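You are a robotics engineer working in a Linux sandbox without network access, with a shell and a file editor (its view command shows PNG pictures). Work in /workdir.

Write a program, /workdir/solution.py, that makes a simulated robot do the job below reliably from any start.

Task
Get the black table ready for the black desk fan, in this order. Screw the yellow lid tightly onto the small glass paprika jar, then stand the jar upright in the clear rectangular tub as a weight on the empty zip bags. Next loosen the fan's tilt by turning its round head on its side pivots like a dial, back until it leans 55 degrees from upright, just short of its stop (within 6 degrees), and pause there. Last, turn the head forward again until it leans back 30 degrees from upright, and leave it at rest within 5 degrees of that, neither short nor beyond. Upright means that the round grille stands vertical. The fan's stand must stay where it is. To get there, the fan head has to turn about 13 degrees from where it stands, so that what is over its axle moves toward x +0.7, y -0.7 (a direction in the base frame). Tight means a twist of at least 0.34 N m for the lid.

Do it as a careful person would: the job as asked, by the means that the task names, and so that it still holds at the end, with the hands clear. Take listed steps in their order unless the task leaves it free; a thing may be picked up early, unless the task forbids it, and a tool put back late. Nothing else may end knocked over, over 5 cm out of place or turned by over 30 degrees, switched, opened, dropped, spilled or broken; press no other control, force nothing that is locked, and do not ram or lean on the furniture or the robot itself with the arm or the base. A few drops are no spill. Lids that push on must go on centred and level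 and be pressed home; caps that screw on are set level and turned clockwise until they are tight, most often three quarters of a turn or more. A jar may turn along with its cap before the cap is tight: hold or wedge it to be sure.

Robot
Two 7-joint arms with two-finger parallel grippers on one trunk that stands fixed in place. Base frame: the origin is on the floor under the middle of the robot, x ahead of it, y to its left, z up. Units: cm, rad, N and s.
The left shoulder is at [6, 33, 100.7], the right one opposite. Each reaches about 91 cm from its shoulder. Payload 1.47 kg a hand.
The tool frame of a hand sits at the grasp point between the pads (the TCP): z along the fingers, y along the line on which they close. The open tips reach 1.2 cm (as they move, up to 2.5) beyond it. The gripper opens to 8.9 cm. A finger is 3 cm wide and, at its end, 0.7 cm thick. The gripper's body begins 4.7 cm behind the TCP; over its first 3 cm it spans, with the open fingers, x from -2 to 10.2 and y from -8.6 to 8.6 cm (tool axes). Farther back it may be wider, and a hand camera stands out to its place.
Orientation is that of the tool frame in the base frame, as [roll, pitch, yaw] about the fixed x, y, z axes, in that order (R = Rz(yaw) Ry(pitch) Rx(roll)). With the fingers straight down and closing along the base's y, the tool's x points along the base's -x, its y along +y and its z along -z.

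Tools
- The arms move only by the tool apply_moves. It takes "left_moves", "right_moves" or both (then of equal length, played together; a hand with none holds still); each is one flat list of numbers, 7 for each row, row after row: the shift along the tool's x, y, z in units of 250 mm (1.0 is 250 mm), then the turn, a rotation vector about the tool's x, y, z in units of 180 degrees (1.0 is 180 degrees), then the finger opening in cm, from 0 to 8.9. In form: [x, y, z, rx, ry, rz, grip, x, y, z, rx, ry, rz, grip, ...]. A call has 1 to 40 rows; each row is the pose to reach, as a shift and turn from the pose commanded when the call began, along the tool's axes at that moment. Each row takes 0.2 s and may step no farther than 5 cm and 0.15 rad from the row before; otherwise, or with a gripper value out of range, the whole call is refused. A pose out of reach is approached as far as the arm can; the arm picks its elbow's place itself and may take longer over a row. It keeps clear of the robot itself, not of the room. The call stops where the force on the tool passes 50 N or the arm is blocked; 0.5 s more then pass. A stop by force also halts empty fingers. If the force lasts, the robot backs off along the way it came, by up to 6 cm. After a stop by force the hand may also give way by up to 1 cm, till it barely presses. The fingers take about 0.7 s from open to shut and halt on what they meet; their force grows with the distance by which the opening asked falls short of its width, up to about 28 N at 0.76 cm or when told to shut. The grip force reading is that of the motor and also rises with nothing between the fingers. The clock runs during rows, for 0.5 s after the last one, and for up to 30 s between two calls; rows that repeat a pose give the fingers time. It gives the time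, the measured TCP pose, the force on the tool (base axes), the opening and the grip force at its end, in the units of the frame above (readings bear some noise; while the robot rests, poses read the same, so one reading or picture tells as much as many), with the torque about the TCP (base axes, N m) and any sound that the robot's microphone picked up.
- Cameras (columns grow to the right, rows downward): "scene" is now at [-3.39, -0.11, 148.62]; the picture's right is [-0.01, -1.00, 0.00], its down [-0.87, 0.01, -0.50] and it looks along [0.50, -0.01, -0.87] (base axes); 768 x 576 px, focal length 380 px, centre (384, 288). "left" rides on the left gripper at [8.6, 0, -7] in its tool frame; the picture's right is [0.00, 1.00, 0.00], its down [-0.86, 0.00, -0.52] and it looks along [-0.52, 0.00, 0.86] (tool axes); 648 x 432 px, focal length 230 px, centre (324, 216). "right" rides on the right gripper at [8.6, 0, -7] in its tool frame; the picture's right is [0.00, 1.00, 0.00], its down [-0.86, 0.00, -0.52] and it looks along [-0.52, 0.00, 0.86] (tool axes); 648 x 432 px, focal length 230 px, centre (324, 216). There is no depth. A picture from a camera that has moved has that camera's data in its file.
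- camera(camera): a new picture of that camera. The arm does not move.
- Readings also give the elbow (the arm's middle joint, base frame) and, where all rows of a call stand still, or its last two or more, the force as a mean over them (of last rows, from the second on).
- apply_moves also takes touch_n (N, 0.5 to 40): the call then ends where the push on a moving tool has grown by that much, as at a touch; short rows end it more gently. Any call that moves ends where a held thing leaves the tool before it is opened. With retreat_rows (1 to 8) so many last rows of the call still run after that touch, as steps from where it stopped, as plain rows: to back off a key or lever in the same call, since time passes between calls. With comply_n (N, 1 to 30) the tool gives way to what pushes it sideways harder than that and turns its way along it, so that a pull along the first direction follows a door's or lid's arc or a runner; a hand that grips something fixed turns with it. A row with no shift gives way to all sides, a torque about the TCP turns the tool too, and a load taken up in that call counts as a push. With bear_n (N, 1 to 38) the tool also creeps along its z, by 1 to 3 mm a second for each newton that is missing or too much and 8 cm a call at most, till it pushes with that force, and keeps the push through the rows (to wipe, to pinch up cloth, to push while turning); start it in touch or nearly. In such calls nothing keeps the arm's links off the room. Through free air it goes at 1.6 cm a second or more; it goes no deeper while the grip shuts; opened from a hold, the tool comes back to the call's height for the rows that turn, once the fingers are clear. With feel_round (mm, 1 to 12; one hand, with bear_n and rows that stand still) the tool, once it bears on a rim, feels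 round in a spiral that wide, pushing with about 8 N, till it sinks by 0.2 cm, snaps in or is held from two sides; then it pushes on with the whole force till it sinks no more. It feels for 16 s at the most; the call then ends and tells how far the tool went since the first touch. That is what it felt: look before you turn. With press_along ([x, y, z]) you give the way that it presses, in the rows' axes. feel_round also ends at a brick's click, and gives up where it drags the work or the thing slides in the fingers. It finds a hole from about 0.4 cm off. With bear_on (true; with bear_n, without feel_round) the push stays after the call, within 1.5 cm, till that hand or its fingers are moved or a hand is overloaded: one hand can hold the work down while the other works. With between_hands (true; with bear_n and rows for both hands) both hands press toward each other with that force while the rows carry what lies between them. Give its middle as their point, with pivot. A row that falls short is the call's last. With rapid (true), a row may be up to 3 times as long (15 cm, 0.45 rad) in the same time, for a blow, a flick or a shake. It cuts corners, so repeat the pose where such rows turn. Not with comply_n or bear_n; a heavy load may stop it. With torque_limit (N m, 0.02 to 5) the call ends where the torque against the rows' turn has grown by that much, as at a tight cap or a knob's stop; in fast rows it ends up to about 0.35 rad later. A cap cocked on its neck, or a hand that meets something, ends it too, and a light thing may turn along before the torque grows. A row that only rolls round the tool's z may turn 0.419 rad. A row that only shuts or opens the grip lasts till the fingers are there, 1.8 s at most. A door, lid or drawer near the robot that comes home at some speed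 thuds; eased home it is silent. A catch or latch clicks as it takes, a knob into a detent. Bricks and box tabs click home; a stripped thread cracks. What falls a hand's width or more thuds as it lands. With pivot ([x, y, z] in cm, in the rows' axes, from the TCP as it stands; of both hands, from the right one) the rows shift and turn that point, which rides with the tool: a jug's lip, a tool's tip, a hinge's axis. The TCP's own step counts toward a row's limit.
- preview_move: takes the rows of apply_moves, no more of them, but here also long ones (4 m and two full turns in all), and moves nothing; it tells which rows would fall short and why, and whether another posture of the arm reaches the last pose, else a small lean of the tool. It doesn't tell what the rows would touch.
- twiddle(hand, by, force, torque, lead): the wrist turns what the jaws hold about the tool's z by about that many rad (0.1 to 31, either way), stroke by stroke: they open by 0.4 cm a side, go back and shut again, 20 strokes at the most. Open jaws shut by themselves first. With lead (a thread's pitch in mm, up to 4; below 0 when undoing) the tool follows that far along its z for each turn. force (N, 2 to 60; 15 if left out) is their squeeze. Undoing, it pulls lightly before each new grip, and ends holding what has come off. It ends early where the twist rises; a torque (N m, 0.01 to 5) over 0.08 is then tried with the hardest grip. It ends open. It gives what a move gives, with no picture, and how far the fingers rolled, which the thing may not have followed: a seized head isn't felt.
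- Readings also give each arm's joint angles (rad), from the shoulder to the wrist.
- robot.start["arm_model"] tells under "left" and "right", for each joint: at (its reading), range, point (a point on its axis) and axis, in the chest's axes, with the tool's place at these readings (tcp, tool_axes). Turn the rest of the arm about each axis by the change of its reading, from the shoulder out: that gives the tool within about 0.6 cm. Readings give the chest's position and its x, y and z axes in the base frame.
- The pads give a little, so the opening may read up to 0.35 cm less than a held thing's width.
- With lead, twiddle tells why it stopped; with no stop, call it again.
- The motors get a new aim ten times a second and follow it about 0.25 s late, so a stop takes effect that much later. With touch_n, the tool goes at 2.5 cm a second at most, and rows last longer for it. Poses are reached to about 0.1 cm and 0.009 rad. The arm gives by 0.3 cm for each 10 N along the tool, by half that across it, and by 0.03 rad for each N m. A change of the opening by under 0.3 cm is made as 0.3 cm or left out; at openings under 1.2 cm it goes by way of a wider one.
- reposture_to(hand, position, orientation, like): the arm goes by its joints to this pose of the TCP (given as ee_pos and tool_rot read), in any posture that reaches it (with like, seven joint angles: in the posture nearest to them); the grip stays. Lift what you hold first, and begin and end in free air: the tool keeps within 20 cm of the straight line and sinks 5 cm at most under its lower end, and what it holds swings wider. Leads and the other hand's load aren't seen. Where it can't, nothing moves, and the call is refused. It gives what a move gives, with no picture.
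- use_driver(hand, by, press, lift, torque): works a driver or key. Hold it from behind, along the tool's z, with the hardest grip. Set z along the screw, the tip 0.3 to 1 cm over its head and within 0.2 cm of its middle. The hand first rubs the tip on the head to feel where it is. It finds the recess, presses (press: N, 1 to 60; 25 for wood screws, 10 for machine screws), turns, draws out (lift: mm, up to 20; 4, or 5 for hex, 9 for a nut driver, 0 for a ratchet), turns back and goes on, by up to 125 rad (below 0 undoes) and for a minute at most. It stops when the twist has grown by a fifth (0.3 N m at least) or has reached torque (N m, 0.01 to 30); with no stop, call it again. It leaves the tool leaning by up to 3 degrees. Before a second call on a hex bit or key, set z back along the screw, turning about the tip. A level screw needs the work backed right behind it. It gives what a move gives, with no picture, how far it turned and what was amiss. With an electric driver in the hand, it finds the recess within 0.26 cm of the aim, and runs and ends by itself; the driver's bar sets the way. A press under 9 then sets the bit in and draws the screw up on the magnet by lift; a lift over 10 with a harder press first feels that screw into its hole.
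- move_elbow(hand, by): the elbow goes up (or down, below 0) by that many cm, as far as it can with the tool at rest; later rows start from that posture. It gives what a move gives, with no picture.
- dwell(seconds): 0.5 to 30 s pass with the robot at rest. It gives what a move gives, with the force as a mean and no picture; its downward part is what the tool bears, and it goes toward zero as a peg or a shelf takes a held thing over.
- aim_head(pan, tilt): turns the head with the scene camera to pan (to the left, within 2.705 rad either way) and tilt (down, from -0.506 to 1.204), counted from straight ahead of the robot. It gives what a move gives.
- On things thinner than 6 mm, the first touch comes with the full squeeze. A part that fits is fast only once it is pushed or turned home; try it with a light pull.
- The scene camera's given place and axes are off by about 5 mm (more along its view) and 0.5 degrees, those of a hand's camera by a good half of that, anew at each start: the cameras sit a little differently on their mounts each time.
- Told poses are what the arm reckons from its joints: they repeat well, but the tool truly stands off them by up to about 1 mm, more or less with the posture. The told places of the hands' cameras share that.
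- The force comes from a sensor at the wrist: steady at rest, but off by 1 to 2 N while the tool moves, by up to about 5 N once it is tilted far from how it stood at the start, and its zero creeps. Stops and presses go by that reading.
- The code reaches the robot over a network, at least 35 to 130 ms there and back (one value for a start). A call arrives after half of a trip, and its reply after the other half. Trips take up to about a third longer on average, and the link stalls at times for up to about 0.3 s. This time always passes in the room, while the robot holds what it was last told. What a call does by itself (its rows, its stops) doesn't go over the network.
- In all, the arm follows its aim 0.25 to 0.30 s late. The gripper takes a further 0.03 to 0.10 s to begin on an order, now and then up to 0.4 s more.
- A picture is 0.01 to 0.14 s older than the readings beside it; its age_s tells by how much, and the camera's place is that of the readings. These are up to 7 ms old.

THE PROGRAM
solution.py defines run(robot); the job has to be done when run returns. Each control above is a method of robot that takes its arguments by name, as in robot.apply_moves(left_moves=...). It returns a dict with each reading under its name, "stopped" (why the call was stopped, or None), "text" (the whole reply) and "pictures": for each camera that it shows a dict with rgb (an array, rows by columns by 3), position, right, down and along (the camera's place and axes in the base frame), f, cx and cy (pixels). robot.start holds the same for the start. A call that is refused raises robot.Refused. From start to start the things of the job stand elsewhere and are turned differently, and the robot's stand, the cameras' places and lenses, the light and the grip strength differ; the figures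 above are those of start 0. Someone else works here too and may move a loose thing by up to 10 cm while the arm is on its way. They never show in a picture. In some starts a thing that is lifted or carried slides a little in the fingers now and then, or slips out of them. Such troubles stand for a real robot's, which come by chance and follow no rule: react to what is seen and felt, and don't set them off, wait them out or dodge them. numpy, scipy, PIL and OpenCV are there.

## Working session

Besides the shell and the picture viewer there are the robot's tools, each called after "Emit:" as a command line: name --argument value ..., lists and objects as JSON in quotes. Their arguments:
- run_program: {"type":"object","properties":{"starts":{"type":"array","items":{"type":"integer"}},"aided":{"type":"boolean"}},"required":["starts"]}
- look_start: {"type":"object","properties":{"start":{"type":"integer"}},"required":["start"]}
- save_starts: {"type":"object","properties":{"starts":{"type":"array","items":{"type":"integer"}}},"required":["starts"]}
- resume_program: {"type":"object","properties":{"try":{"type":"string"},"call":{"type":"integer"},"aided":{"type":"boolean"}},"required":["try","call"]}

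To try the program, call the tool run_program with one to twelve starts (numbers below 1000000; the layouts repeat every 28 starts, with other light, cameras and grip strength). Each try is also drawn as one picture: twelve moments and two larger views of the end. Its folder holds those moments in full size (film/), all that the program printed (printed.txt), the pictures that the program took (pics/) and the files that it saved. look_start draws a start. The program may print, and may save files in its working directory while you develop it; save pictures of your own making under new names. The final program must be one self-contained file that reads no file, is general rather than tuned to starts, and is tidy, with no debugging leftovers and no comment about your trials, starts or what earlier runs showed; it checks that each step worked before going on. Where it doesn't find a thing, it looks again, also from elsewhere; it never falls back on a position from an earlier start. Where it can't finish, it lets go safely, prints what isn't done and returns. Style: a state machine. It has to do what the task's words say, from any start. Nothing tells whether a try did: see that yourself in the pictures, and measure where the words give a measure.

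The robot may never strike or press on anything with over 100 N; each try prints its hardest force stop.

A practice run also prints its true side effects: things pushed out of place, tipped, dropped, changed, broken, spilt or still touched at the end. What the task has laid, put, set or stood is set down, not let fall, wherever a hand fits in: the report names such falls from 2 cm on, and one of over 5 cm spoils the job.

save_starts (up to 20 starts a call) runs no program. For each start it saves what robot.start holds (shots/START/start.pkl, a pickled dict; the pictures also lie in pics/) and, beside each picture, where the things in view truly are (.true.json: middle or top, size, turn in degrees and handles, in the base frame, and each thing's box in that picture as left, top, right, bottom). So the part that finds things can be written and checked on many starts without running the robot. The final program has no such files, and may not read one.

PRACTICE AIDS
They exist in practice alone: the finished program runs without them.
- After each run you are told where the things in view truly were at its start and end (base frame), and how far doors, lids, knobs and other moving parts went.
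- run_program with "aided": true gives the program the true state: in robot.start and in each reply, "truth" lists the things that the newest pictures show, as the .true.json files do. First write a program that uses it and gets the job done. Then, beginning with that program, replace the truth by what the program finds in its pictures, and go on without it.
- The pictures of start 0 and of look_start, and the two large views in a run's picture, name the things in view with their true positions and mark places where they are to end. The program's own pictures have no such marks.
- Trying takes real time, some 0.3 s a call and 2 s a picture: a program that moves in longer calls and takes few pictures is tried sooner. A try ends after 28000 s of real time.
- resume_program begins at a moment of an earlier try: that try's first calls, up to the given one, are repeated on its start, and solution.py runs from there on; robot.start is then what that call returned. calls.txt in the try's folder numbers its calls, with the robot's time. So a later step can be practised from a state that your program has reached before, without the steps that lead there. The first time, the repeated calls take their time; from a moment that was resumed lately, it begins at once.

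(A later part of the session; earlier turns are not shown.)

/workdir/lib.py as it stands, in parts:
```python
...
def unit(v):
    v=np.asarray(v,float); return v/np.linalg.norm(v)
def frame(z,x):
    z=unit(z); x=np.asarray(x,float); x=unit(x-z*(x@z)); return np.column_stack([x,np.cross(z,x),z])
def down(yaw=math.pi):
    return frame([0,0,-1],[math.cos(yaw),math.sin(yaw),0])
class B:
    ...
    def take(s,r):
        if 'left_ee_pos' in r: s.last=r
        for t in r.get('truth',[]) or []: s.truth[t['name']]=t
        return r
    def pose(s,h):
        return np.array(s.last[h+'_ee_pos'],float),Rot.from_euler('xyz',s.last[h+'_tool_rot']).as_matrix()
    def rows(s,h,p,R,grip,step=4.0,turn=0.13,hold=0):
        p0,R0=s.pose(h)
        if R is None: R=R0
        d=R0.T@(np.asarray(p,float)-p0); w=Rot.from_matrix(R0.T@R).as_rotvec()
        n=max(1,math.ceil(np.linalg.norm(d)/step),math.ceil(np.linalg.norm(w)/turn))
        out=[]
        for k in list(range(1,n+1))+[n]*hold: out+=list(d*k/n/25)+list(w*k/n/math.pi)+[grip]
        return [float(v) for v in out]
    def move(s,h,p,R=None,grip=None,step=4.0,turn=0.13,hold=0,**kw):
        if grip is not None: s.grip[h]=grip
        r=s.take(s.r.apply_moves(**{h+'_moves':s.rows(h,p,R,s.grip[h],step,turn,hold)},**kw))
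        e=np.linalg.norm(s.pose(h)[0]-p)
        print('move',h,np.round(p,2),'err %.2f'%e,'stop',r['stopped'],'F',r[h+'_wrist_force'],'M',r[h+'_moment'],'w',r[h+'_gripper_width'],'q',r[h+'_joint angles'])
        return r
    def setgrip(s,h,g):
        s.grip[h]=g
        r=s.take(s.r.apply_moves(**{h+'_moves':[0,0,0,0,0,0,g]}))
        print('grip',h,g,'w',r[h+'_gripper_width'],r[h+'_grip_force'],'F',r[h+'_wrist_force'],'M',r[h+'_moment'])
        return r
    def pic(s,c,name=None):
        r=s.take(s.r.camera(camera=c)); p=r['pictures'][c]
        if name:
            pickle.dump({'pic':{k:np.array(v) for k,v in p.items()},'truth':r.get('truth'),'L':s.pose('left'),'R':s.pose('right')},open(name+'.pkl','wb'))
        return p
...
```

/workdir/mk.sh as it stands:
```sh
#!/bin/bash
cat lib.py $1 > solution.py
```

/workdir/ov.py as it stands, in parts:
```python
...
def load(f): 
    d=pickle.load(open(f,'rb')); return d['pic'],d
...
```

View /workdir/v/a.png

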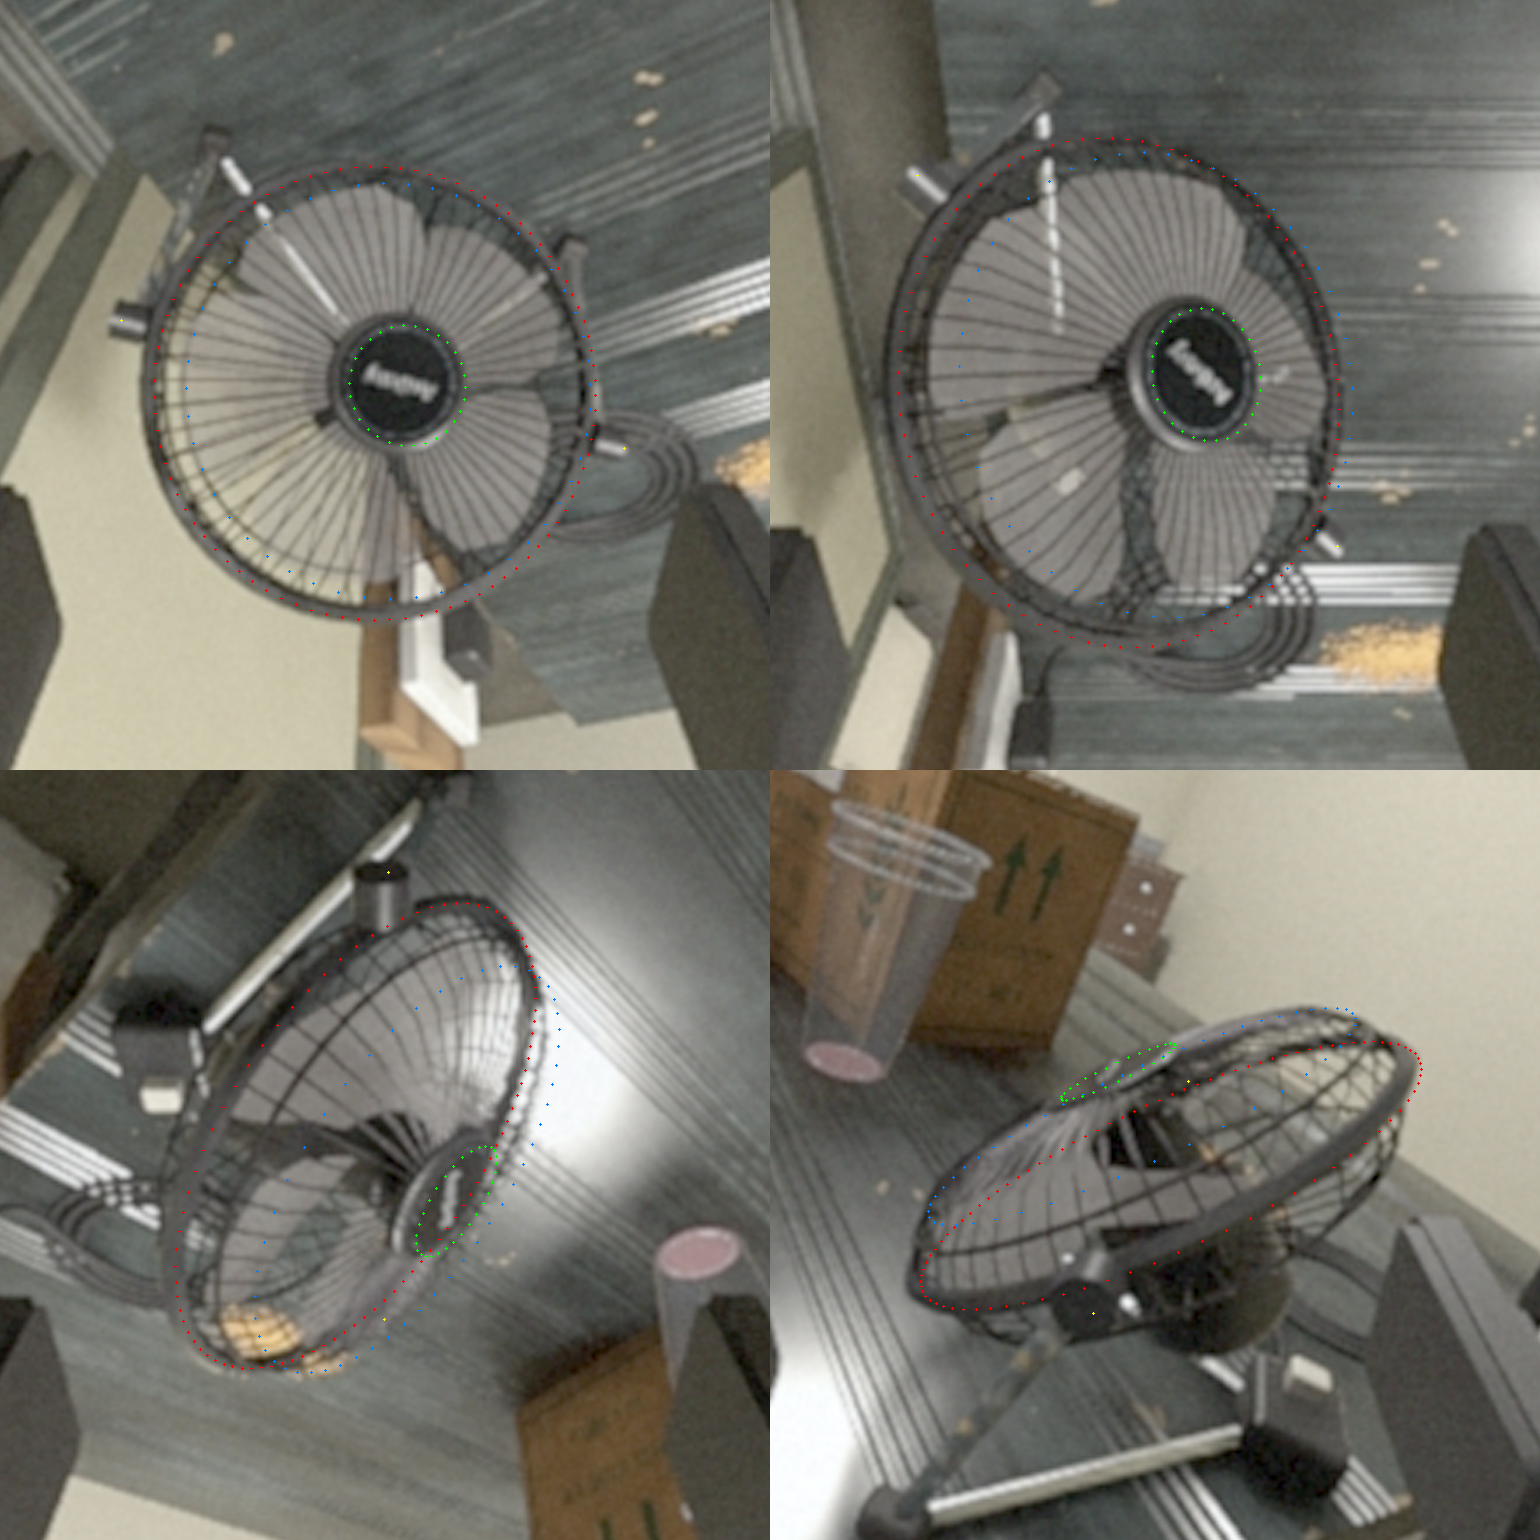

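```bash
cd /workdir; cat > kin.py <<'E'
import pickle,numpy as np,math
from scipy.spatial.transform import Rotation as Rot
from scipy.optimize import least_squares
from lib import frame,unit,down
M=pickle.load(open('shots/0/start.pkl','rb'))['arm_model']
def rod(a,t):
    K=np.array([[0,-a[2],a[1]],[a[2],0,-a[0]],[-a[1],a[0],0]]); return np.eye(3)+math.sin(t)*K+(1-math.cos(t))*K@K
def fk(h,q):
    m=M[h];R=np.eye(3);t=np.array([0,0,100.7]);pts=[]
    for i in range(7):
        p=np.array(m['point'][i]);pts.append(R@p+t)
        Ri=rod(unit(m['axis'][i]),q[i]-m['at'][i]); t=t+R@(p-Ri@p);R=R@Ri
    return R@np.array(m['tcp'])+t,R@np.array(m['tool_axes']).T,np.array(pts)
def ik(h,p,R,q0,w=0.02):
    lo,hi=np.array(M[h]['range']).T
    def f(q):
        a,B,_=fk(h,q); return np.r_[(a-p)/10,Rot.from_matrix(R.T@B).as_rotvec()*2,w*(q-q0)]
    r=least_squares(f,np.clip(q0,lo+.06,hi-.06),bounds=(lo+.05,hi-.05))
    a,B,pts=fk(h,r.x)
    return r.x,np.linalg.norm(a-p)+10*np.linalg.norm(Rot.from_matrix(R.T@B).as_rotvec()),pts
def sols(h,p,R,n=30,seed=0):
    rng=np.random.default_rng(seed);lo,hi=np.array(M[h]['range']).T;out=[]
    for k in range(n):
        q0=rng.uniform(lo,hi)*0.8
        q,e,pts=ik(h,p,R,q0,0.002)
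        if e<0.1: out.append((q,pts))
    return out
if __name__=='__main__':
    np.set_printoptions(precision=2,suppress=True,linewidth=200)
    print(fk('right',[-1.295, -0.487, 1.682, 2.604, 0.846, 0.667, 2.815])[:2])
    a=np.array([.713,.701,0]);b=np.array([.701,-.713,0]);z=np.array([0,0,1.])
    for phi in (0,25,45):
      for sx in (1,-1):
        print('phi',phi,'camera side',sx)
        for piv in ([57.6,-24,82.6],[67.6,-14,82.6]):
          for th in (30,55):
            t=math.radians(th);up=b*math.sin(t)+z*math.cos(t);f=math.radians(phi)
            h=-a*math.cos(f)+up*math.sin(f);tan=a*math.sin(f)+up*math.cos(f)
            R=frame(-h,sx*tan);p=np.array(piv)+h*7
            best=None
            for q0 in ([-.5,0,0,1.5,1.5,1.5,0],[-.5,0,0,1.5,-1.5,1.5,0],[-.5,0,0,1.5,1.5,1.5,2],[-.5,0,0,1.5,1.5,1.5,-2],[-.5,0,0,1.5,-1.5,1.5,2],[-.5,0,0,1.5,-1.5,1.5,-2],[-.5,0,0,1.5,1.5,-1,0]):
                q,e,pts=ik('right',p,R,np.array(q0,float),0.01)
                c=e*10+np.abs(q-[-.5,0,0,1.5,0,1,0]).max()
                if best is None or c<best[0]: best=(c,q,e,pts)
            print('  ',piv,th,best[1],'%.2f'%best[2],'elbow',best[3][3],'wrist',best[3][4])
E
python3 kin.py
```

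```text
(array([ 40.06, -23.01,  77.9 ]), array([[-1., -0., -0.],
       [-0.,  1., -0.],
       [ 0., -0., -1.]]))
phi 0 camera side 1
   [57.6, -24, 82.6] 30 [-0.2   0.54 -0.2   2.5   2.    1.62 -2.48] 0.00 elbow [ 24.91 -37.99 123.14] wrist [ 34.26 -45.44  90.13]
   [57.6, -24, 82.6] 55 [-0.24  0.54 -0.17  2.5   1.99  1.61 -2.05] 0.00 elbow [ 24.72 -38.5  123.19] wrist [ 34.29 -45.48  90.13]
   [67.6, -14, 82.6] 30 [-0.97  1.54  0.86  2.05 -1.29 -0.73  0.03] 0.00 elbow [ 25.84 -55.06  98.22] wrist [ 42.48 -33.63  75.92]
   [67.6, -14, 82.6] 55 [-0.73  1.32  0.64  2.01 -1.19 -1.02  0.64] 0.00 elbow [ 30.1  -50.18 103.89] wrist [ 43.33 -34.5   75.39]
phi 0 camera side -1
   [57.6, -24, 82.6] 30 [-1.25  0.77  0.8   2.46  1.73  1.05  0.52] 0.00 elbow [ 16.76 -53.64 119.26] wrist [ 35.03 -46.23  90.2 ]
   [57.6, -24, 82.6] 55 [-1.29  0.8   0.84  2.46  1.71  1.01  0.95] 0.00 elbow [ 16.17 -54.47 118.64] wrist [ 35.06 -46.26  90.2 ]
   [67.6, -14, 82.6] 30 [-0.99  1.04  0.96  2.17  1.98  0.78  0.37] 0.00 elbow [ 24.36 -53.05 112.83] wrist [ 45.83 -37.05  90.11]
   [67.6, -14, 82.6] 55 [-1.05  1.14  1.03  2.15  1.95  0.68  0.76] 0.00 elbow [ 23.62 -54.89 110.52] wrist [ 46.07 -37.29  90.05]
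phi 25 camera side 1
   [57.6, -24, 82.6] 30 [-0.37  0.29  0.04  2.38  1.59  1.13 -2.06] 0.00 elbow [ 18.58 -37.7  127.27] wrist [ 39.97 -44.86 100.36]
   [57.6, -24, 82.6] 55 [-0.96  0.55  0.59  2.23  1.31  1.09 -1.64] 0.00 elbow [ 19.32 -47.02 123.33] wrist [ 42.18 -48.96  96.75]
   [67.6, -14, 82.6] 30 [-0.79  1.09  0.74  1.74 -1.96 -0.59  1.19] 0.00 elbow [ 28.11 -50.24 110.7 ] wrist [ 54.34 -43.18  88.44]
   [67.6, -14, 82.6] 55 [-0.77  0.8   0.76  1.96  1.37  0.79 -1.55] 0.00 elbow [ 25.5  -46.78 118.48] wrist [ 51.63 -38.8   96.42]
phi 25 camera side -1
   [57.6, -24, 82.6] 30 [-0.69  0.31  0.37  2.38  1.54  1.04  1.08] 0.00 elbow [ 17.7  -40.19 127.11] wrist [ 39.96 -44.85 100.36]
   [57.6, -24, 82.6] 55 [-0.43  0.47  0.01  2.22  1.47  1.34  1.47] 0.00 elbow [ 22.42 -40.38 124.41] wrist [ 42.43 -49.04  96.89]
   [67.6, -14, 82.6] 30 [-0.64  0.59  0.68  2.07  1.63  0.68  1.13] 0.00 elbow [ 23.79 -42.11 122.77] wrist [ 49.63 -34.73 100.16]
   [67.6, -14, 82.6] 55 [-0.65  0.73  0.61  1.96  1.46  0.89  1.58] 0.00 elbow [ 25.94 -44.3  119.69] wrist [ 51.72 -38.83  96.49]
phi 45 camera side 1
   [57.6, -24, 82.6] 30 [-0.61  0.28  0.39  2.2   1.09  0.95 -1.59] 0.00 elbow [ 17.63 -38.71 127.5 ] wrist [ 44.98 -42.96 105.89]
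   [57.6, -24, 82.6] 55 [-0.8   0.61  0.51  1.94  0.9   1.2  -1.27] 0.00 elbow [ 22.13 -46.   122.08] wrist [ 49.52 -50.01 100.48]
   [67.6, -14, 82.6] 30 [-0.92  0.87  1.1   1.95  0.29  0.46 -0.92] 0.00 elbow [ 24.22 -49.23 117.75] wrist [ 52.35 -35.08 102.21]
   [67.6, -14, 82.6] 55 [-0.72  0.93  0.8   1.65  0.69  0.93 -0.97] 0.00 elbow [ 27.74 -47.19 115.27] wrist [ 58.08 -40.57  98.87]
phi 45 camera side -1
   [57.6, -24, 82.6] 30 [-0.22  0.26 -0.03  2.19  1.17  1.04  1.51] 0.00 elbow [ 18.37 -35.92 127.62] wrist [ 45.21 -42.89 106.07]
   [57.6, -24, 82.6] 55 [-0.25  0.56 -0.14  1.91  1.16  1.45  1.75] 0.00 elbow [ 25.13 -38.55 122.82] wrist [ 50.26 -49.84 101.03]
   [67.6, -14, 82.6] 30 [ 0.03  0.5  -0.04  1.86  1.26  0.93  1.69] 0.00 elbow [ 24.54 -32.7  123.99] wrist [ 54.22 -33.24 105.23]
   [67.6, -14, 82.6] 55 [-0.08  0.75 -0.07  1.6   1.28  1.33  1.93] 0.00 elbow [ 29.67 -35.32 118.61] wrist [ 59.17 -40.11 100.17]
```

```bash
cd /workdir; cat > e2.py <<'E'
def run(robot):
    b=B(robot)
    b.move('left',[35,25,110],down())
    b.pic('scene','s0')
    F=b.truth['fan head']
    piv=np.array(F['pivot']); a=unit(F['axis']); z=np.array([0,0,1.]); bk=np.cross(a,z)
    def gp(th,r,phi=25,sx=1):
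        t=math.radians(th);up=bk*math.sin(t)+z*math.cos(t);f=math.radians(phi)
        h=-a*math.cos(f)+up*math.sin(f);tan=a*math.sin(f)+up*math.cos(f)
        return piv+h*r,frame(-h,sx*tan)
    def st(n):
        b.pic('scene',n); F=b.truth['fan head']; print(n,F['now'],F['pivot'],F['axis'])
    p,R=gp(42,17)
    r=b.take(robot.reposture_to(hand='right',position=list(p+[0,0,8]),orientation=list(Rot.from_matrix(R).as_euler('xyz')),like=[-.6,.5,.3,2.2,1.5,1.0,-1.8]))
    print(r['stopped'],r['right_joint angles'])
    b.pic('right','g0')
    b.move('right',p,R)
    b.pic('right','g1')
    b.move('right',*gp(42,7),touch_n=5)
    b.pic('right','g2')
    b.setgrip('right',0)
    b.pic('right','g3')
    st('s1')
    for th in (44,46,49,52,55):
        b.move('right',*gp(th,7),turn=0.03,hold=2)
        st('s_%d'%th)
    b.setgrip('right',8.9)
    st('s2')
    b.pic('right','g4')
    b.setgrip('right',0)
    for th in (52,49,42,35,30):
        b.move('right',*gp(th,7),turn=0.03,hold=2)
        st('t_%d'%th)
    b.setgrip('right',8.9)
    st('s3')
    b.move('right',*gp(30,17))
    b.pic('right','g5')
    st('s4')
E
./mk.sh e2.py
```

```text
(no output)
```

Emit:
run_program --starts '[0]' --aided true

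```text
start 0: the program ran to its end; ended at 42 s after 40 calls; force stops 0; side effects: none; picture: runs/004_start0/film.png
truly, at the start (base frame, cm): paprika jar middle [44.4, -13.2, 77.0], turned -164.0 degrees; clear tub middle [41.1, 11.7, 75.2], turned 106.0 degrees; fan head middle [62.9, -24.3, 82.2], turned to 42.0 degrees (shut 0.0, open 60.0); fan rotor middle [62.7, -24.1, 82.5], turned to -0.0 degrees (shut 0.0, open 360.0); zip bag middle [37.8, 9.3, 72.5]; zip bag middle [41.4, 10.5, 72.7]; zip bag middle [37.1, 8.8, 72.4]; zip bag middle [41.5, 11.9, 72.6]; lid middle [40.0, -23.0, 72.9], turned -90.0 degrees; zip bag middle [43.9, 13.1, 72.5]; clear cup middle [62.7, 3.6, 79.5], turned -90.0 degrees; zip bag middle [46.1, 12.0, 72.6]; zip bag middle [45.4, -3.7, 72.1]; zip bag middle [46.1, 12.4, 72.4]; box front flap middle [66.2, 25.1, 92.7], turned to -0.0 degrees (shut 0.0, open 170.0); glove pack middle [68.3, 25.3, 92.2], its own corners [[59.0, 29.7, 86.6], [61.9, 17.1, 86.6], [81.7, 21.7, 93.1], [78.7, 34.4, 93.1]], 84% lying open
truly, at the end (base frame, cm): paprika jar middle [44.4, -13.2, 77.0], turned -164.0 degrees; clear tub middle [41.1, 11.7, 75.2], turned 106.0 degrees; fan head middle [63.5, -23.3, 82.2], turned to 49.3 degrees (shut 0.0, open 60.0); fan rotor middle [63.3, -23.0, 82.5], turned to 0.3 degrees (shut 0.0, open 360.0); desk fan middle [65.9, -26.3, 77.7], turned -141.0 degrees; fan switch middle [72.6, -28.0, 74.7], slid to 0.0 (shut 0.0, open 1.4); lid middle [40.0, -23.0, 72.9], turned -90.0 degrees; snack bag middle [41.6, 53.0, 94.4], turned 88.0 degrees; desk fan plug middle [86.0, -31.0, 80.5], turned 180.0 degrees; box front flap middle [66.2, 25.1, 92.7], turned to -0.0 degrees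 (shut 0.0, open 170.0); pink bowl middle [38.8, 37.0, 76.4], turned -90.0 degrees; snack bag middle [41.3, 55.3, 89.5], turned -34.0 degrees; macaroni puff middle [36.8, 28.9, 73.1], turned -70.0 degrees; macaroni puff middle [35.2, 29.7, 73.1], turned -65.0 degrees; macaroni puff middle [38.6, 28.6, 73.1], turned 69.0 degrees; macaroni puff middle [36.9, 30.5, 73.2], turned 86.0 degrees
truly, parts that move: fan head turns from 0 (shut) to 60 (open) degrees: 42 at the start, 42 to 50 on the way, 49.3 at the end; fan rotor turns from 0 (shut) to 360 (open) degrees: -0 at the start, -0 to 0.3 on the way, 0.3 at the end; box front flap turns from 0 (shut) to 170 (open) degrees: -0 at the start, -0 to -0 on the way, -0 at the end; fan switch slides from 0 (shut) to 14 (open) mm: 0 at the start, 0 to 0 on the way, 0 at the end
29.92  84.73] err 0.01 stop None F [-0.1, -0.3, 1.4] M [-0.4, -0.27, 0.04] w 5.92 q [-0.749, 0.536, 0.457, 2.128, 1.401, 1.037, -1.766]
s_44 42.0 [62.7, -23.8, 82.7] [0.73, 0.69, 0.0]
move right [ 59.68 -29.97  84.66] err 0.12 stop None F [1.4, 1.1, 3.9] M [-0.41, -0.53, 0.22] w 5.92 q [-0.754, 0.562, 0.452, 2.105, 1.382, 1.07, -1.724]
s_46 42.1 [63.0, -23.8, 83.0] [0.77, 0.63, 0.05]
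move right [ 59.75 -30.04  84.54] err 0.19 stop None F [1.0, 2.3, 5.7] M [-0.29, -0.9, 0.35] w 5.92 q [-0.754, 0.578, 0.447, 2.087, 1.367, 1.089, -1.672]
s_49 42.8 [63.2, -23.9, 83.2] [0.79, 0.61, 0.07]
move right [ 59.82 -30.11  84.42] err 0.15 stop None F [1.7, 2.8, 6.7] M [-0.22, -0.92, 0.48] w 5.96 q [-0.754, 0.597, 0.442, 2.073, 1.356, 1.107, -1.62]
s_52 46.3 [63.1, -23.8, 83.1] [0.79, 0.61, 0.07]
move right [ 59.88 -30.18  84.3 ] err 0.11 stop None F [-0.4, 3.3, 7.6] M [-0.22, -0.89, 0.46] w 5.96 q [-0.757, 0.623, 0.436, 2.054, 1.34, 1.134, -1.573]
s_55 49.7 [63.1, -23.9, 83.1] [0.78, 0.62, 0.06]
grip right 8.9 w 8.88 0.2 F [0.6, -0.2, 1.2] M [-0.16, 0.1, 0.09]
s2 49.8 [63.1, -23.0, 82.6] [0.78, 0.62, 0.0]
grip right 0 w 5.56 27.3 F [-3.2, 0.3, 10.1] M [-0.34, 0.04, 0.0]
move right [ 59.82 -30.11  84.42] err 0.35 stop None F [-5.7, 3.7, 22.1] M [0.11, 0.11, 0.22] w 5.48 q [-0.754, 0.595, 0.44, 2.072, 1.354, 1.115, -1.581]
t_52 49.9 [63.2, -23.0, 82.6] [0.78, 0.62, 0.0]
move right [ 59.75 -30.04  84.54] err 0.44 stop None F [-6.4, 2.5, 30.2] M [0.58, 0.43, 0.14] w 5.4 q [-0.754, 0.574, 0.443, 2.086, 1.368, 1.094, -1.649]
t_49 50.0 [63.2, -23.0, 82.6] [0.78, 0.62, 0.0]
move right [ 59.57 -29.86  84.8 ] err 0.30 stop None F [-6.8, 1.2, 35.8] M [1.13, 0.87, 0.15] w 5.44 q [-0.747, 0.536, 0.45, 2.121, 1.396, 1.049, -1.751]
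t_42 50.0 [63.2, -23.0, 82.6] [0.78, 0.62, 0.0]
move right [ 59.37 -29.66  85.02] err 0.16 stop None F [-9.8, -1.0, 39.2] M [1.38, 1.17, 0.2] w 5.84 q [-0.738, 0.48, 0.464, 2.173, 1.452, 0.979, -1.892]
t_35 49.9 [63.2, -23.0, 82.6] [0.78, 0.62, 0.0]
move right [ 59.22 -29.51  85.16] err 0.22 stop None F [-7.2, -1.4, 34.9] M [1.38, 1.26, -0.02] w 6.12 q [-0.731, 0.45, 0.471, 2.203, 1.491, 0.942, -1.988]
t_30 49.3 [63.2, -23.0, 82.6] [0.78, 0.62, 0.0]
grip right 8.9 w 8.84 0.1 F [0.5, 0.0, 1.3] M [-0.15, 0.13, 0.06]
s3 49.3 [63.2, -23.0, 82.6] [0.78, 0.62, 0.0]
move right [ 54.25 -37.38  88.82] err 0.13 stop None F [0.2, -0.3, 1.2] M [-0.14, 0.11, 0.05] w 8.84 q [-0.874, 0.291, 0.372, 2.271, 1.316, 1.154, -1.916]
s4 49.3 [63.2, -23.0, 82.6] [0.78, 0.62, 0.0]
```

```bash
cd /workdir; head -12 runs/004_start0/printed.txt; ls runs/004_start0/pics; python3 - <<'E'
import pickle,cv2,numpy as np
ims=[]
for n in ['g0','g1','g2','g3','g4','g5']:
    d=pickle.load(open(f'runs/004_start0/{n}.pkl','rb'))
    i=d['pic']['rgb'][...,::-1]; ims.append((255*(i/255.)**0.65).astype(np.uint8))
    for t in d['truth']:
        if 'fan' in t['name']: print(n,{k:v for k,v in t.items() if k!='box'})
cv2.imwrite('v/a.png',np.vstack([np.hstack(ims[:2]),np.hstack(ims[2:4]),np.hstack(ims[4:])]))
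E
```

```text
move left [ 35  25 110] err 0.11 stop None F [-0.1, 0.1, 0.3] M [-0.01, -0.02, 0.0] w 8.88 q [0.456, -0.593, -0.127, 2.189, -0.072, 1.545, -2.789]
None [-0.986, 0.234, 0.445, 2.171, 1.23, 1.314, -1.562]
move right [ 55.1  -38.24  87.94] err 0.10 stop None F [0.6, -0.2, 0.7] M [-0.08, 0.07, 0.09] w 8.88 q [-0.904, 0.417, 0.375, 2.166, 1.243, 1.227, -1.723]
move right [ 59.57 -29.86  84.8 ] err 0.06 stop None F [0.7, 0.0, 1.3] M [-0.16, 0.12, 0.09] w 8.88 q [-0.749, 0.529, 0.459, 2.133, 1.405, 1.03, -1.778]
grip right 0 w 5.92 27.9 F [-0.3, -1.4, 1.4] M [-0.18, 0.35, 0.12]
s1 42.0 [62.6, -23.8, 82.6] [0.72, 0.69, 0.0]
move right [ 59.63 -29.92  84.73] err 0.01 stop None F [-0.1, -0.3, 1.4] M [-0.4, -0.27, 0.04] w 5.92 q [-0.749, 0.536, 0.457, 2.128, 1.401, 1.037, -1.766]
s_44 42.0 [62.7, -23.8, 82.7] [0.73, 0.69, 0.0]
move right [ 59.68 -29.97  84.66] err 0.12 stop None F [1.4, 1.1, 3.9] M [-0.41, -0.53, 0.22] w 5.92 q [-0.754, 0.562, 0.452, 2.105, 1.382, 1.07, -1.724]
s_46 42.1 [63.0, -23.8, 83.0] [0.77, 0.63, 0.05]
move right [ 59.75 -30.04  84.54] err 0.19 stop None F [1.0, 2.3, 5.7] M [-0.29, -0.9, 0.35] w 5.92 q [-0.754, 0.578, 0.447, 2.087, 1.367, 1.089, -1.672]
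s_49 42.8 [63.2, -23.9, 83.2] [0.79, 0.61, 0.07]
000_left.json
000_left.png
000_right.json
000_right.png
000_scene.json
000_scene.png
002_scene.json
002_scene.png
005_right.json
005_right.png
007_right.json
007_right.png
010_right.json
010_right.png
012_right.json
012_right.png
013_scene.json
013_scene.png
015_scene.json
015_scene.png
017_scene.json
017_scene.png
019_scene.json
019_scene.png
021_scene.json
021_scene.png
023_scene.json
023_scene.png
025_scene.json
025_scene.png
026_right.json
026_right.png
029_scene.json
029_scene.png
031_scene.json
031_scene.png
033_scene.json
033_scene.png
035_scene.json
035_scene.png
037_scene.json
037_scene.png
039_scene.json
039_scene.png
041_right.json
041_right.png
042_scene.json
042_scene.png
g0 {'name': 'fan head', 'centre': [62.9, -24.3, 82.2], 'handles': [[66.8, -28.2, 89.1]], 'moves': 'turns', 'axis': [0.71, 0.7, 0.0], 'pivot': [62.7, -24.0, 82.6], 'now': 42.0, 'shut_open': [0.0, 60.0]}
g0 {'name': 'fan rotor', 'centre': [62.7, -24.1, 82.5], 'moves': 'turns', 'axis': [-0.52, 0.53, 0.67], 'pivot': [62.7, -24.0, 82.6], 'now': -0.0, 'shut_open': [0.0, 360.0]}
g0 {'name': 'desk fan', 'centre': [65.7, -27.1, 77.7], 'size': [20.8, 15.2, 11.4], 'yaw': -136.0, 'tilt': 0, 'foot_top_z': [72.0, 83.4]}
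g0 {'name': 'fan switch', 'centre': [72.5, -28.1, 74.7], 'handles': [[72.5, -28.1, 74.8]], 'moves': 'slides', 'axis': [-0.71, -0.7, 0.0], 'now': 0.0, 'shut_open': [0.0, 1.4]}
g0 {'name': 'desk fan plug', 'centre': [86.0, -31.0, 80.5], 'size': [3.6, 4.0, 4.3], 'yaw': 180.0, 'tilt': 90, 'foot_top_z': [78.5, 82.5]}
g1 {'name': 'fan head', 'centre': [62.9, -24.3, 82.2], 'handles': [[66.8, -28.2, 89.1]], 'moves': 'turns', 'axis': [0.71, 0.7, 0.0], 'pivot': [62.7, -24.0, 82.6], 'now': 42.0, 'shut_open': [0.0, 60.0]}
g1 {'name': 'fan rotor', 'centre': [62.7, -24.1, 82.5], 'moves': 'turns', 'axis': [-0.52, 0.53, 0.67], 'pivot': [62.7, -24.0, 82.6], 'now': -0.0, 'shut_open': [0.0, 360.0]}
g1 {'name': 'desk fan', 'centre': [65.7, -27.1, 77.7], 'size': [20.8, 15.2, 11.4], 'yaw': -136.0, 'tilt': 0, 'foot_top_z': [72.0, 83.4]}
g1 {'name': 'fan switch', 'centre': [72.5, -28.1, 74.7], 'handles': [[72.5, -28.1, 74.8]], 'moves': 'slides', 'axis': [-0.71, -0.7, 0.0], 'now': 0.0, 'shut_open': [0.0, 1.4]}
g1 {'name': 'desk fan plug', 'centre': [86.0, -31.0, 80.5], 'size': [3.6, 4.0, 4.3], 'yaw': 180.0, 'tilt': 90, 'foot_top_z': [78.5, 82.5]}
g2 {'name': 'fan head', 'centre': [62.9, -24.3, 82.2], 'handles': [[66.8, -28.2, 89.1]], 'moves': 'turns', 'axis': [0.71, 0.7, 0.0], 'pivot': [62.7, -24.0, 82.6], 'now': 42.0, 'shut_open': [0.0, 60.0]}
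g2 {'name': 'fan rotor', 'centre': [62.7, -24.1, 82.5], 'moves': 'turns', 'axis': [-0.52, 0.53, 0.67], 'pivot': [62.7, -24.0, 82.6], 'now': -0.0, 'shut_open': [0.0, 360.0]}
g2 {'name': 'desk fan', 'centre': [65.7, -27.1, 77.7], 'size': [20.8, 15.2, 11.4], 'yaw': -136.0, 'tilt': 0, 'foot_top_z': [72.0, 83.4]}
g2 {'name': 'fan switch', 'centre': [72.5, -28.1, 74.7], 'handles': [[72.5, -28.1, 74.8]], 'moves': 'slides', 'axis': [-0.71, -0.7, 0.0], 'now': 0.0, 'shut_open': [0.0, 1.4]}
g2 {'name': 'desk fan plug', 'centre': [86.0, -31.0, 80.5], 'size': [3.6, 4.0, 4.3], 'yaw': 180.0, 'tilt': 90, 'foot_top_z': [78.5, 82.5]}
g2 {'name': 'desk fan cord', 'centre': [85.1, -20.9, 72.5], 'corners': [[91.6, -18.4, 72.3], [83.5, -14.2, 72.3], [73.9, -26.7, 72.8], [86.0, -29.9, 76.1]], 'top_z': 77.5}
g3 {'name': 'fan head', 'centre': [62.9, -24.1, 82.2], 'handles': [[66.7, -28.0, 89.2]], 'moves': 'turns', 'axis': [0.72, 0.69, 0.0], 'pivot': [62.6, -23.8, 82.6], 'now': 42.0, 'shut_open': [0.0, 60.0]}
g3 {'name': 'fan rotor', 'centre': [62.7, -23.8, 82.5], 'moves': 'turns', 'axis': [-0.51, 0.54, 0.67], 'pivot': [62.6, -23.8, 82.6], 'now': 0.0, 'shut_open': [0.0, 360.0]}
g3 {'name': 'desk fan', 'centre': [65.6, -26.9, 77.7], 'size': [20.8, 15.2, 11.4], 'yaw': -136.0, 'tilt': 0, 'foot_top_z': [72.0, 83.5]}
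g3 {'name': 'fan switch', 'centre': [72.4, -28.0, 74.7], 'handles': [[72.4, -28.0, 74.8]], 'moves': 'slides', 'axis': [-0.72, -0.69, 0.0], 'now': 0.0, 'shut_open': [0.0, 1.4]}
g3 {'name': 'desk fan plug', 'centre': [86.0, -31.0, 80.5], 'size': [3.6, 4.0, 4.3], 'yaw': 180.0, 'tilt': 90, 'foot_top_z': [78.5, 82.5]}
g3 {'name': 'desk fan cord', 'centre': [85.1, -20.9, 72.5], 'corners': [[91.7, -19.1, 72.3], [84.2, -14.0, 72.3], [73.8, -26.7, 72.8], [86.0, -29.9, 76.1]], 'top_z': 77.5}
g4 {'name': 'fan head', 'centre': [63.4, -23.2, 82.2], 'handles': [[67.3, -28.2, 88.3]], 'moves': 'turns', 'axis': [0.78, 0.62, 0.0], 'pivot': [63.1, -23.0, 82.6], 'now': 49.8, 'shut_open': [0.0, 60.0]}
g4 {'name': 'fan rotor', 'centre': [63.2, -23.0, 82.5], 'moves': 'turns', 'axis': [-0.4, 0.51, 0.76], 'pivot': [63.1, -23.0, 82.6], 'now': 0.3, 'shut_open': [0.0, 360.0]}
g4 {'name': 'desk fan', 'centre': [65.8, -26.3, 77.7], 'size': [20.8, 15.2, 11.4], 'yaw': -142.0, 'tilt': 0, 'foot_top_z': [72.0, 83.4]}
g4 {'name': 'fan switch', 'centre': [72.5, -28.0, 74.7], 'handles': [[72.5, -28.0, 74.8]], 'moves': 'slides', 'axis': [-0.78, -0.62, 0.0], 'now': 0.0, 'shut_open': [0.0, 1.4]}
g4 {'name': 'desk fan plug', 'centre': [86.0, -31.0, 80.5], 'size': [3.6, 4.0, 4.3], 'yaw': 180.0, 'tilt': 90, 'foot_top_z': [78.5, 82.5]}
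g4 {'name': 'desk fan cord', 'centre': [85.1, -20.9, 72.5], 'corners': [[91.9, -19.3, 72.3], [84.4, -14.2, 72.6], [74.0, -26.9, 72.8], [86.0, -29.9, 76.1]], 'top_z': 77.5}
g5 {'name': 'fan head', 'centre': [63.5, -23.3, 82.2], 'handles': [[67.4, -28.2, 88.3]], 'moves': 'turns', 'axis': [0.78, 0.62, 0.0], 'pivot': [63.2, -23.0, 82.6], 'now': 49.3, 'shut_open': [0.0, 60.0]}
g5 {'name': 'fan rotor', 'centre': [63.3, -23.0, 82.5], 'moves': 'turns', 'axis': [-0.41, 0.51, 0.76], 'pivot': [63.2, -23.0, 82.6], 'now': 0.3, 'shut_open': [0.0, 360.0]}
g5 {'name': 'desk fan', 'centre': [65.9, -26.3, 77.7], 'size': [20.8, 15.2, 11.4], 'yaw': -141.0, 'tilt': 0, 'foot_top_z': [72.0, 83.4]}
g5 {'name': 'fan switch', 'centre': [72.6, -28.0, 74.7], 'handles': [[72.6, -28.0, 74.8]], 'moves': 'slides', 'axis': [-0.78, -0.62, 0.0], 'now': 0.0, 'shut_open': [0.0, 1.4]}
g5 {'name': 'desk fan plug', 'centre': [86.0, -31.0, 80.5], 'size': [3.6, 4.0, 4.3], 'yaw': 180.0, 'tilt': 90, 'foot_top_z': [78.5, 82.5]}
```

View /workdir/v/a.png

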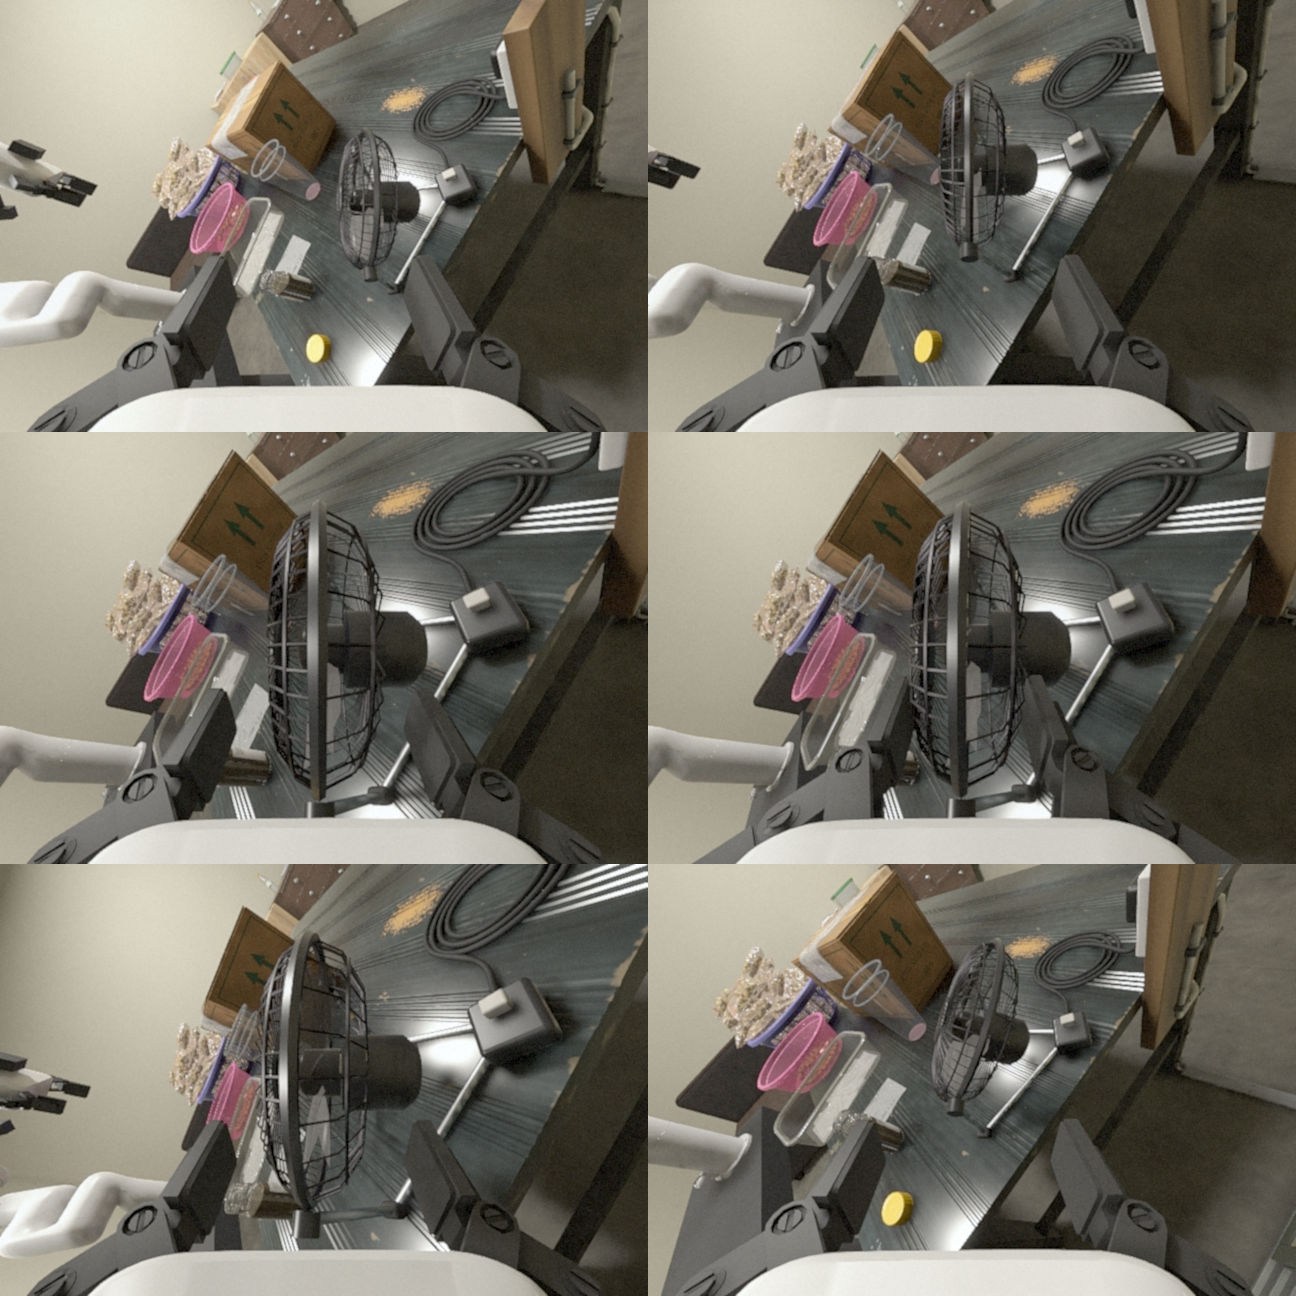

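```bash
cd /workdir; cat > e3.py <<'E'
def run(robot):
    b=B(robot)
    b.move('left',[35,25,110],down())
    b.pic('scene')
    F=b.truth['fan head']
    piv=np.array(F['pivot']); a=unit(F['axis']); z=np.array([0,0,1.]); bk=np.cross(a,z)
    TIP=2.4
    def head(th,r,n):
        t=math.radians(th);up=bk*math.sin(t)+z*math.cos(t);nn=-bk*math.cos(t)+z*math.sin(t)
        return piv+up*r+nn*n
    def q(p,R,**kw):
        r=b.take(robot.apply_moves(right_moves=b.rows('right',p,R,0,step=kw.pop('step',4),hold=kw.pop('hold',0)),**kw)); return r
    def push(R,start,approach,sign,n,slope):
        b.move('right',start-approach*5-R[:,2]*TIP,R,grip=0)
        r=b.take(robot.dwell(seconds=0.5)); f0=np.array(r['right_wrist_force'])
        r=q(start+approach*1.5-R[:,2]*TIP,R,touch_n=2,step=0.3); print(r['stopped'])
        for k in range(n):
            tip=b.pose('right')[0]+R[:,2]*TIP
            f=f0-np.array(r['right_wrist_force'])
            d=tip-piv; d-=a*(d@a); rad=unit(d); tan=np.cross(a,rad)*sign
            T=b.truth['fan head']
            print('tip b %.2f z %.2f r %.2f  F a %.1f b %.1f z %.1f  t %.1f r %.1f tau %.2f | th'%(d@bk,d[2],np.linalg.norm(d),f@a,f@bk,f[2],f@tan,f@rad,np.cross(d,f)@a/100),T['now'],T['pivot'],T['axis'])
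            want=unit(bk*math.sin(slope)-z*math.cos(slope))
            fr=max(f@tan,3)*(want@rad)/(want@tan)
            dr=np.clip((fr-f@rad)/60,-0.15,0.15)
            if (T['now']-(55 if sign>0 else 30))*sign>0: break
            r=q(b.pose('right')[0]+tan*0.3+rad*dr,R,hold=2)
        b.move('right',b.pose('right')[0]-approach*5,R)
        b.pic('scene'); print(b.truth['fan head'])
    R=frame(-z+0.15*unit(piv*[1,1,0]-[6,-33,0]),a)
    b.move('right',[45,-25,108],R,grip=0)
    b.move('right',head(42,8.2,1)+[0,0,12],R)
    b.pic('right','p0')
    push(R,head(42,8.2,1),-z,1,16,math.radians(8))
    b.pic('right','p1')
    R=frame(-z*math.cos(.45)+bk*math.sin(.45),a)
    b.move('right',head(55,-7,2.3)-R[:,2]*18,R)
    b.pic('right','p2')
    push(R,head(55,-6.8,2.3),R[:,2],-1,22,math.radians(30))
    b.pic('right','p3')
E
./mk.sh e3.py
```

```text
(no output)
```

Emit:
run_program --starts '[0]' --aided true

```text
start 0: the program crashed; ended at 8 s after 8 calls; force stops 0; side effects: none; picture: runs/005_start0/film.png
truly, at the start (base frame, cm): paprika jar middle [44.4, -13.2, 77.0], turned -164.0 degrees; clear tub middle [41.1, 11.7, 75.2], turned 106.0 degrees; fan head middle [62.9, -24.3, 82.2], turned to 42.0 degrees (shut 0.0, open 60.0); fan rotor middle [62.7, -24.1, 82.5], turned to -0.0 degrees (shut 0.0, open 360.0); zip bag middle [37.8, 9.3, 72.5]; zip bag middle [41.4, 10.5, 72.7]; zip bag middle [37.1, 8.8, 72.4]; zip bag middle [41.5, 11.9, 72.6]; lid middle [40.0, -23.0, 72.9], turned -90.0 degrees; zip bag middle [43.9, 13.1, 72.5]; clear cup middle [62.7, 3.6, 79.5], turned -90.0 degrees; zip bag middle [46.1, 12.0, 72.6]; zip bag middle [45.4, -3.7, 72.1]; zip bag middle [46.1, 12.4, 72.4]; box front flap middle [66.2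, 25.1, 92.7], turned to -0.0 degrees (shut 0.0, open 170.0); glove pack middle [68.3, 25.3, 92.2], its own corners [[59.0, 29.7, 86.6], [61.9, 17.1, 86.6], [81.7, 21.7, 93.1], [78.7, 34.4, 93.1]], 84% lying open
truly, at the end (base frame, cm): paprika jar middle [44.4, -13.2, 77.0], turned -164.0 degrees; clear tub middle [41.1, 11.7, 75.2], turned 106.0 degrees; fan head middle [62.9, -24.3, 82.2], turned to 42.0 degrees (shut 0.0, open 60.0); fan rotor middle [62.7, -24.1, 82.5], turned to -0.0 degrees (shut 0.0, open 360.0); snack bag middle [41.6, 53.0, 94.4], turned 88.0 degrees; lid middle [40.0, -23.0, 72.9], turned -90.0 degrees; box front flap middle [66.2, 25.1, 92.7], turned to -0.0 degrees (shut 0.0, open 170.0); pink bowl middle [38.8, 37.0, 76.4], turned -90.0 degrees; snack bag middle [41.3, 55.3, 89.5], turned -34.0 degrees; macaroni puff middle [36.8, 28.9, 73.1], turned -70.0 degrees; macaroni puff middle [35.2, 29.7, 73.1], turned -65.0 degrees; macaroni puff middle [38.6, 28.6, 73.1], turned 69.0 degrees; macaroni puff middle [36.9, 30.5, 73.2], turned 86.0 degrees; macaroni puff middle [34.0, 30.8, 73.1], turned -28.0 degrees; macaroni puff middle [35.7, 31.4, 73.2], turned 67.0 degrees; macaroni puff middle [40.3, 28.7, 73.1], turned -45.0 degrees
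truly, parts that move: fan head turns from 0 (shut) to 60 (open) degrees: 42 at the start, 42 to 42 on the way, 42 at the end; fan rotor turns from 0 (shut) to 360 (open) degrees: -0 at the start, -0 to -0 on the way, -0 at the end; box front flap turns from 0 (shut) to 170 (open) degrees: -0 at the start, -0 to -0 on the way, -0 at the end
move left [ 35  25 110] err 0.04 stop None F [0.2, 0.0, 0.1] M [0.0, 0.03, -0.01] w 8.88 q [0.456, -0.599, -0.127, 2.19, -0.07, 1.545, -2.791]
move right [ 45 -25 108] err 6.22 stop None F [0.1, -0.2, 0.0] M [0.02, 0.02, 0.01] w 0.0 q [-2.379, -1.747, 0.443, 1.969, 1.326, 2.704, 3.06]
move right [ 66.03 -27.38 101.36] err 23.94 stop None F [0.1, -0.1, -0.2] M [0.01, 0.02, 0.0] w 0.0 q [-2.379, -1.747, 0.445, 1.969, 1.326, 2.704, 3.06]
move right [ 65.68 -27.43  96.74] err 25.14 stop None F [0.2, -0.2, -0.2] M [0.03, 0.03, 0.01] w 0.0 q [-2.379, -1.747, 0.445, 1.969, 1.326, 2.704, 3.06]
Traceback (most recent call last):
  File "solution.py", line 86, in run
    push(R,head(42,8.2,1),-z,1,16,math.radians(8))
    ~~~~^^^^^^^^^^^^^^^^^^^^^^^^^^^^^^^^^^^^^^^^^^
  File "solution.py", line 68, in push
    r=q(start+approach*1.5-R[:,2]*TIP,R,touch_n=2,step=0.3); print(r['stopped'])
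  File "solution.py", line 64, in q
    r=b.take(robot.apply_moves(right_moves=b.rows('right',p,R,0,step=kw.pop('step',4),hold=kw.pop('hold',0)),**kw)); return r
             ~~~~~~~~~~~~~~~~~^^^^^^^^^^^^^^^^^^^^^^^^^^^^^^^^^^^^^^^^^^^^^^^^^^^^^^^^^^^^^^^^^^^^^^^^^^^^^^^^^^^^
Refused: moves must be a list of 7 to 280 entries
```

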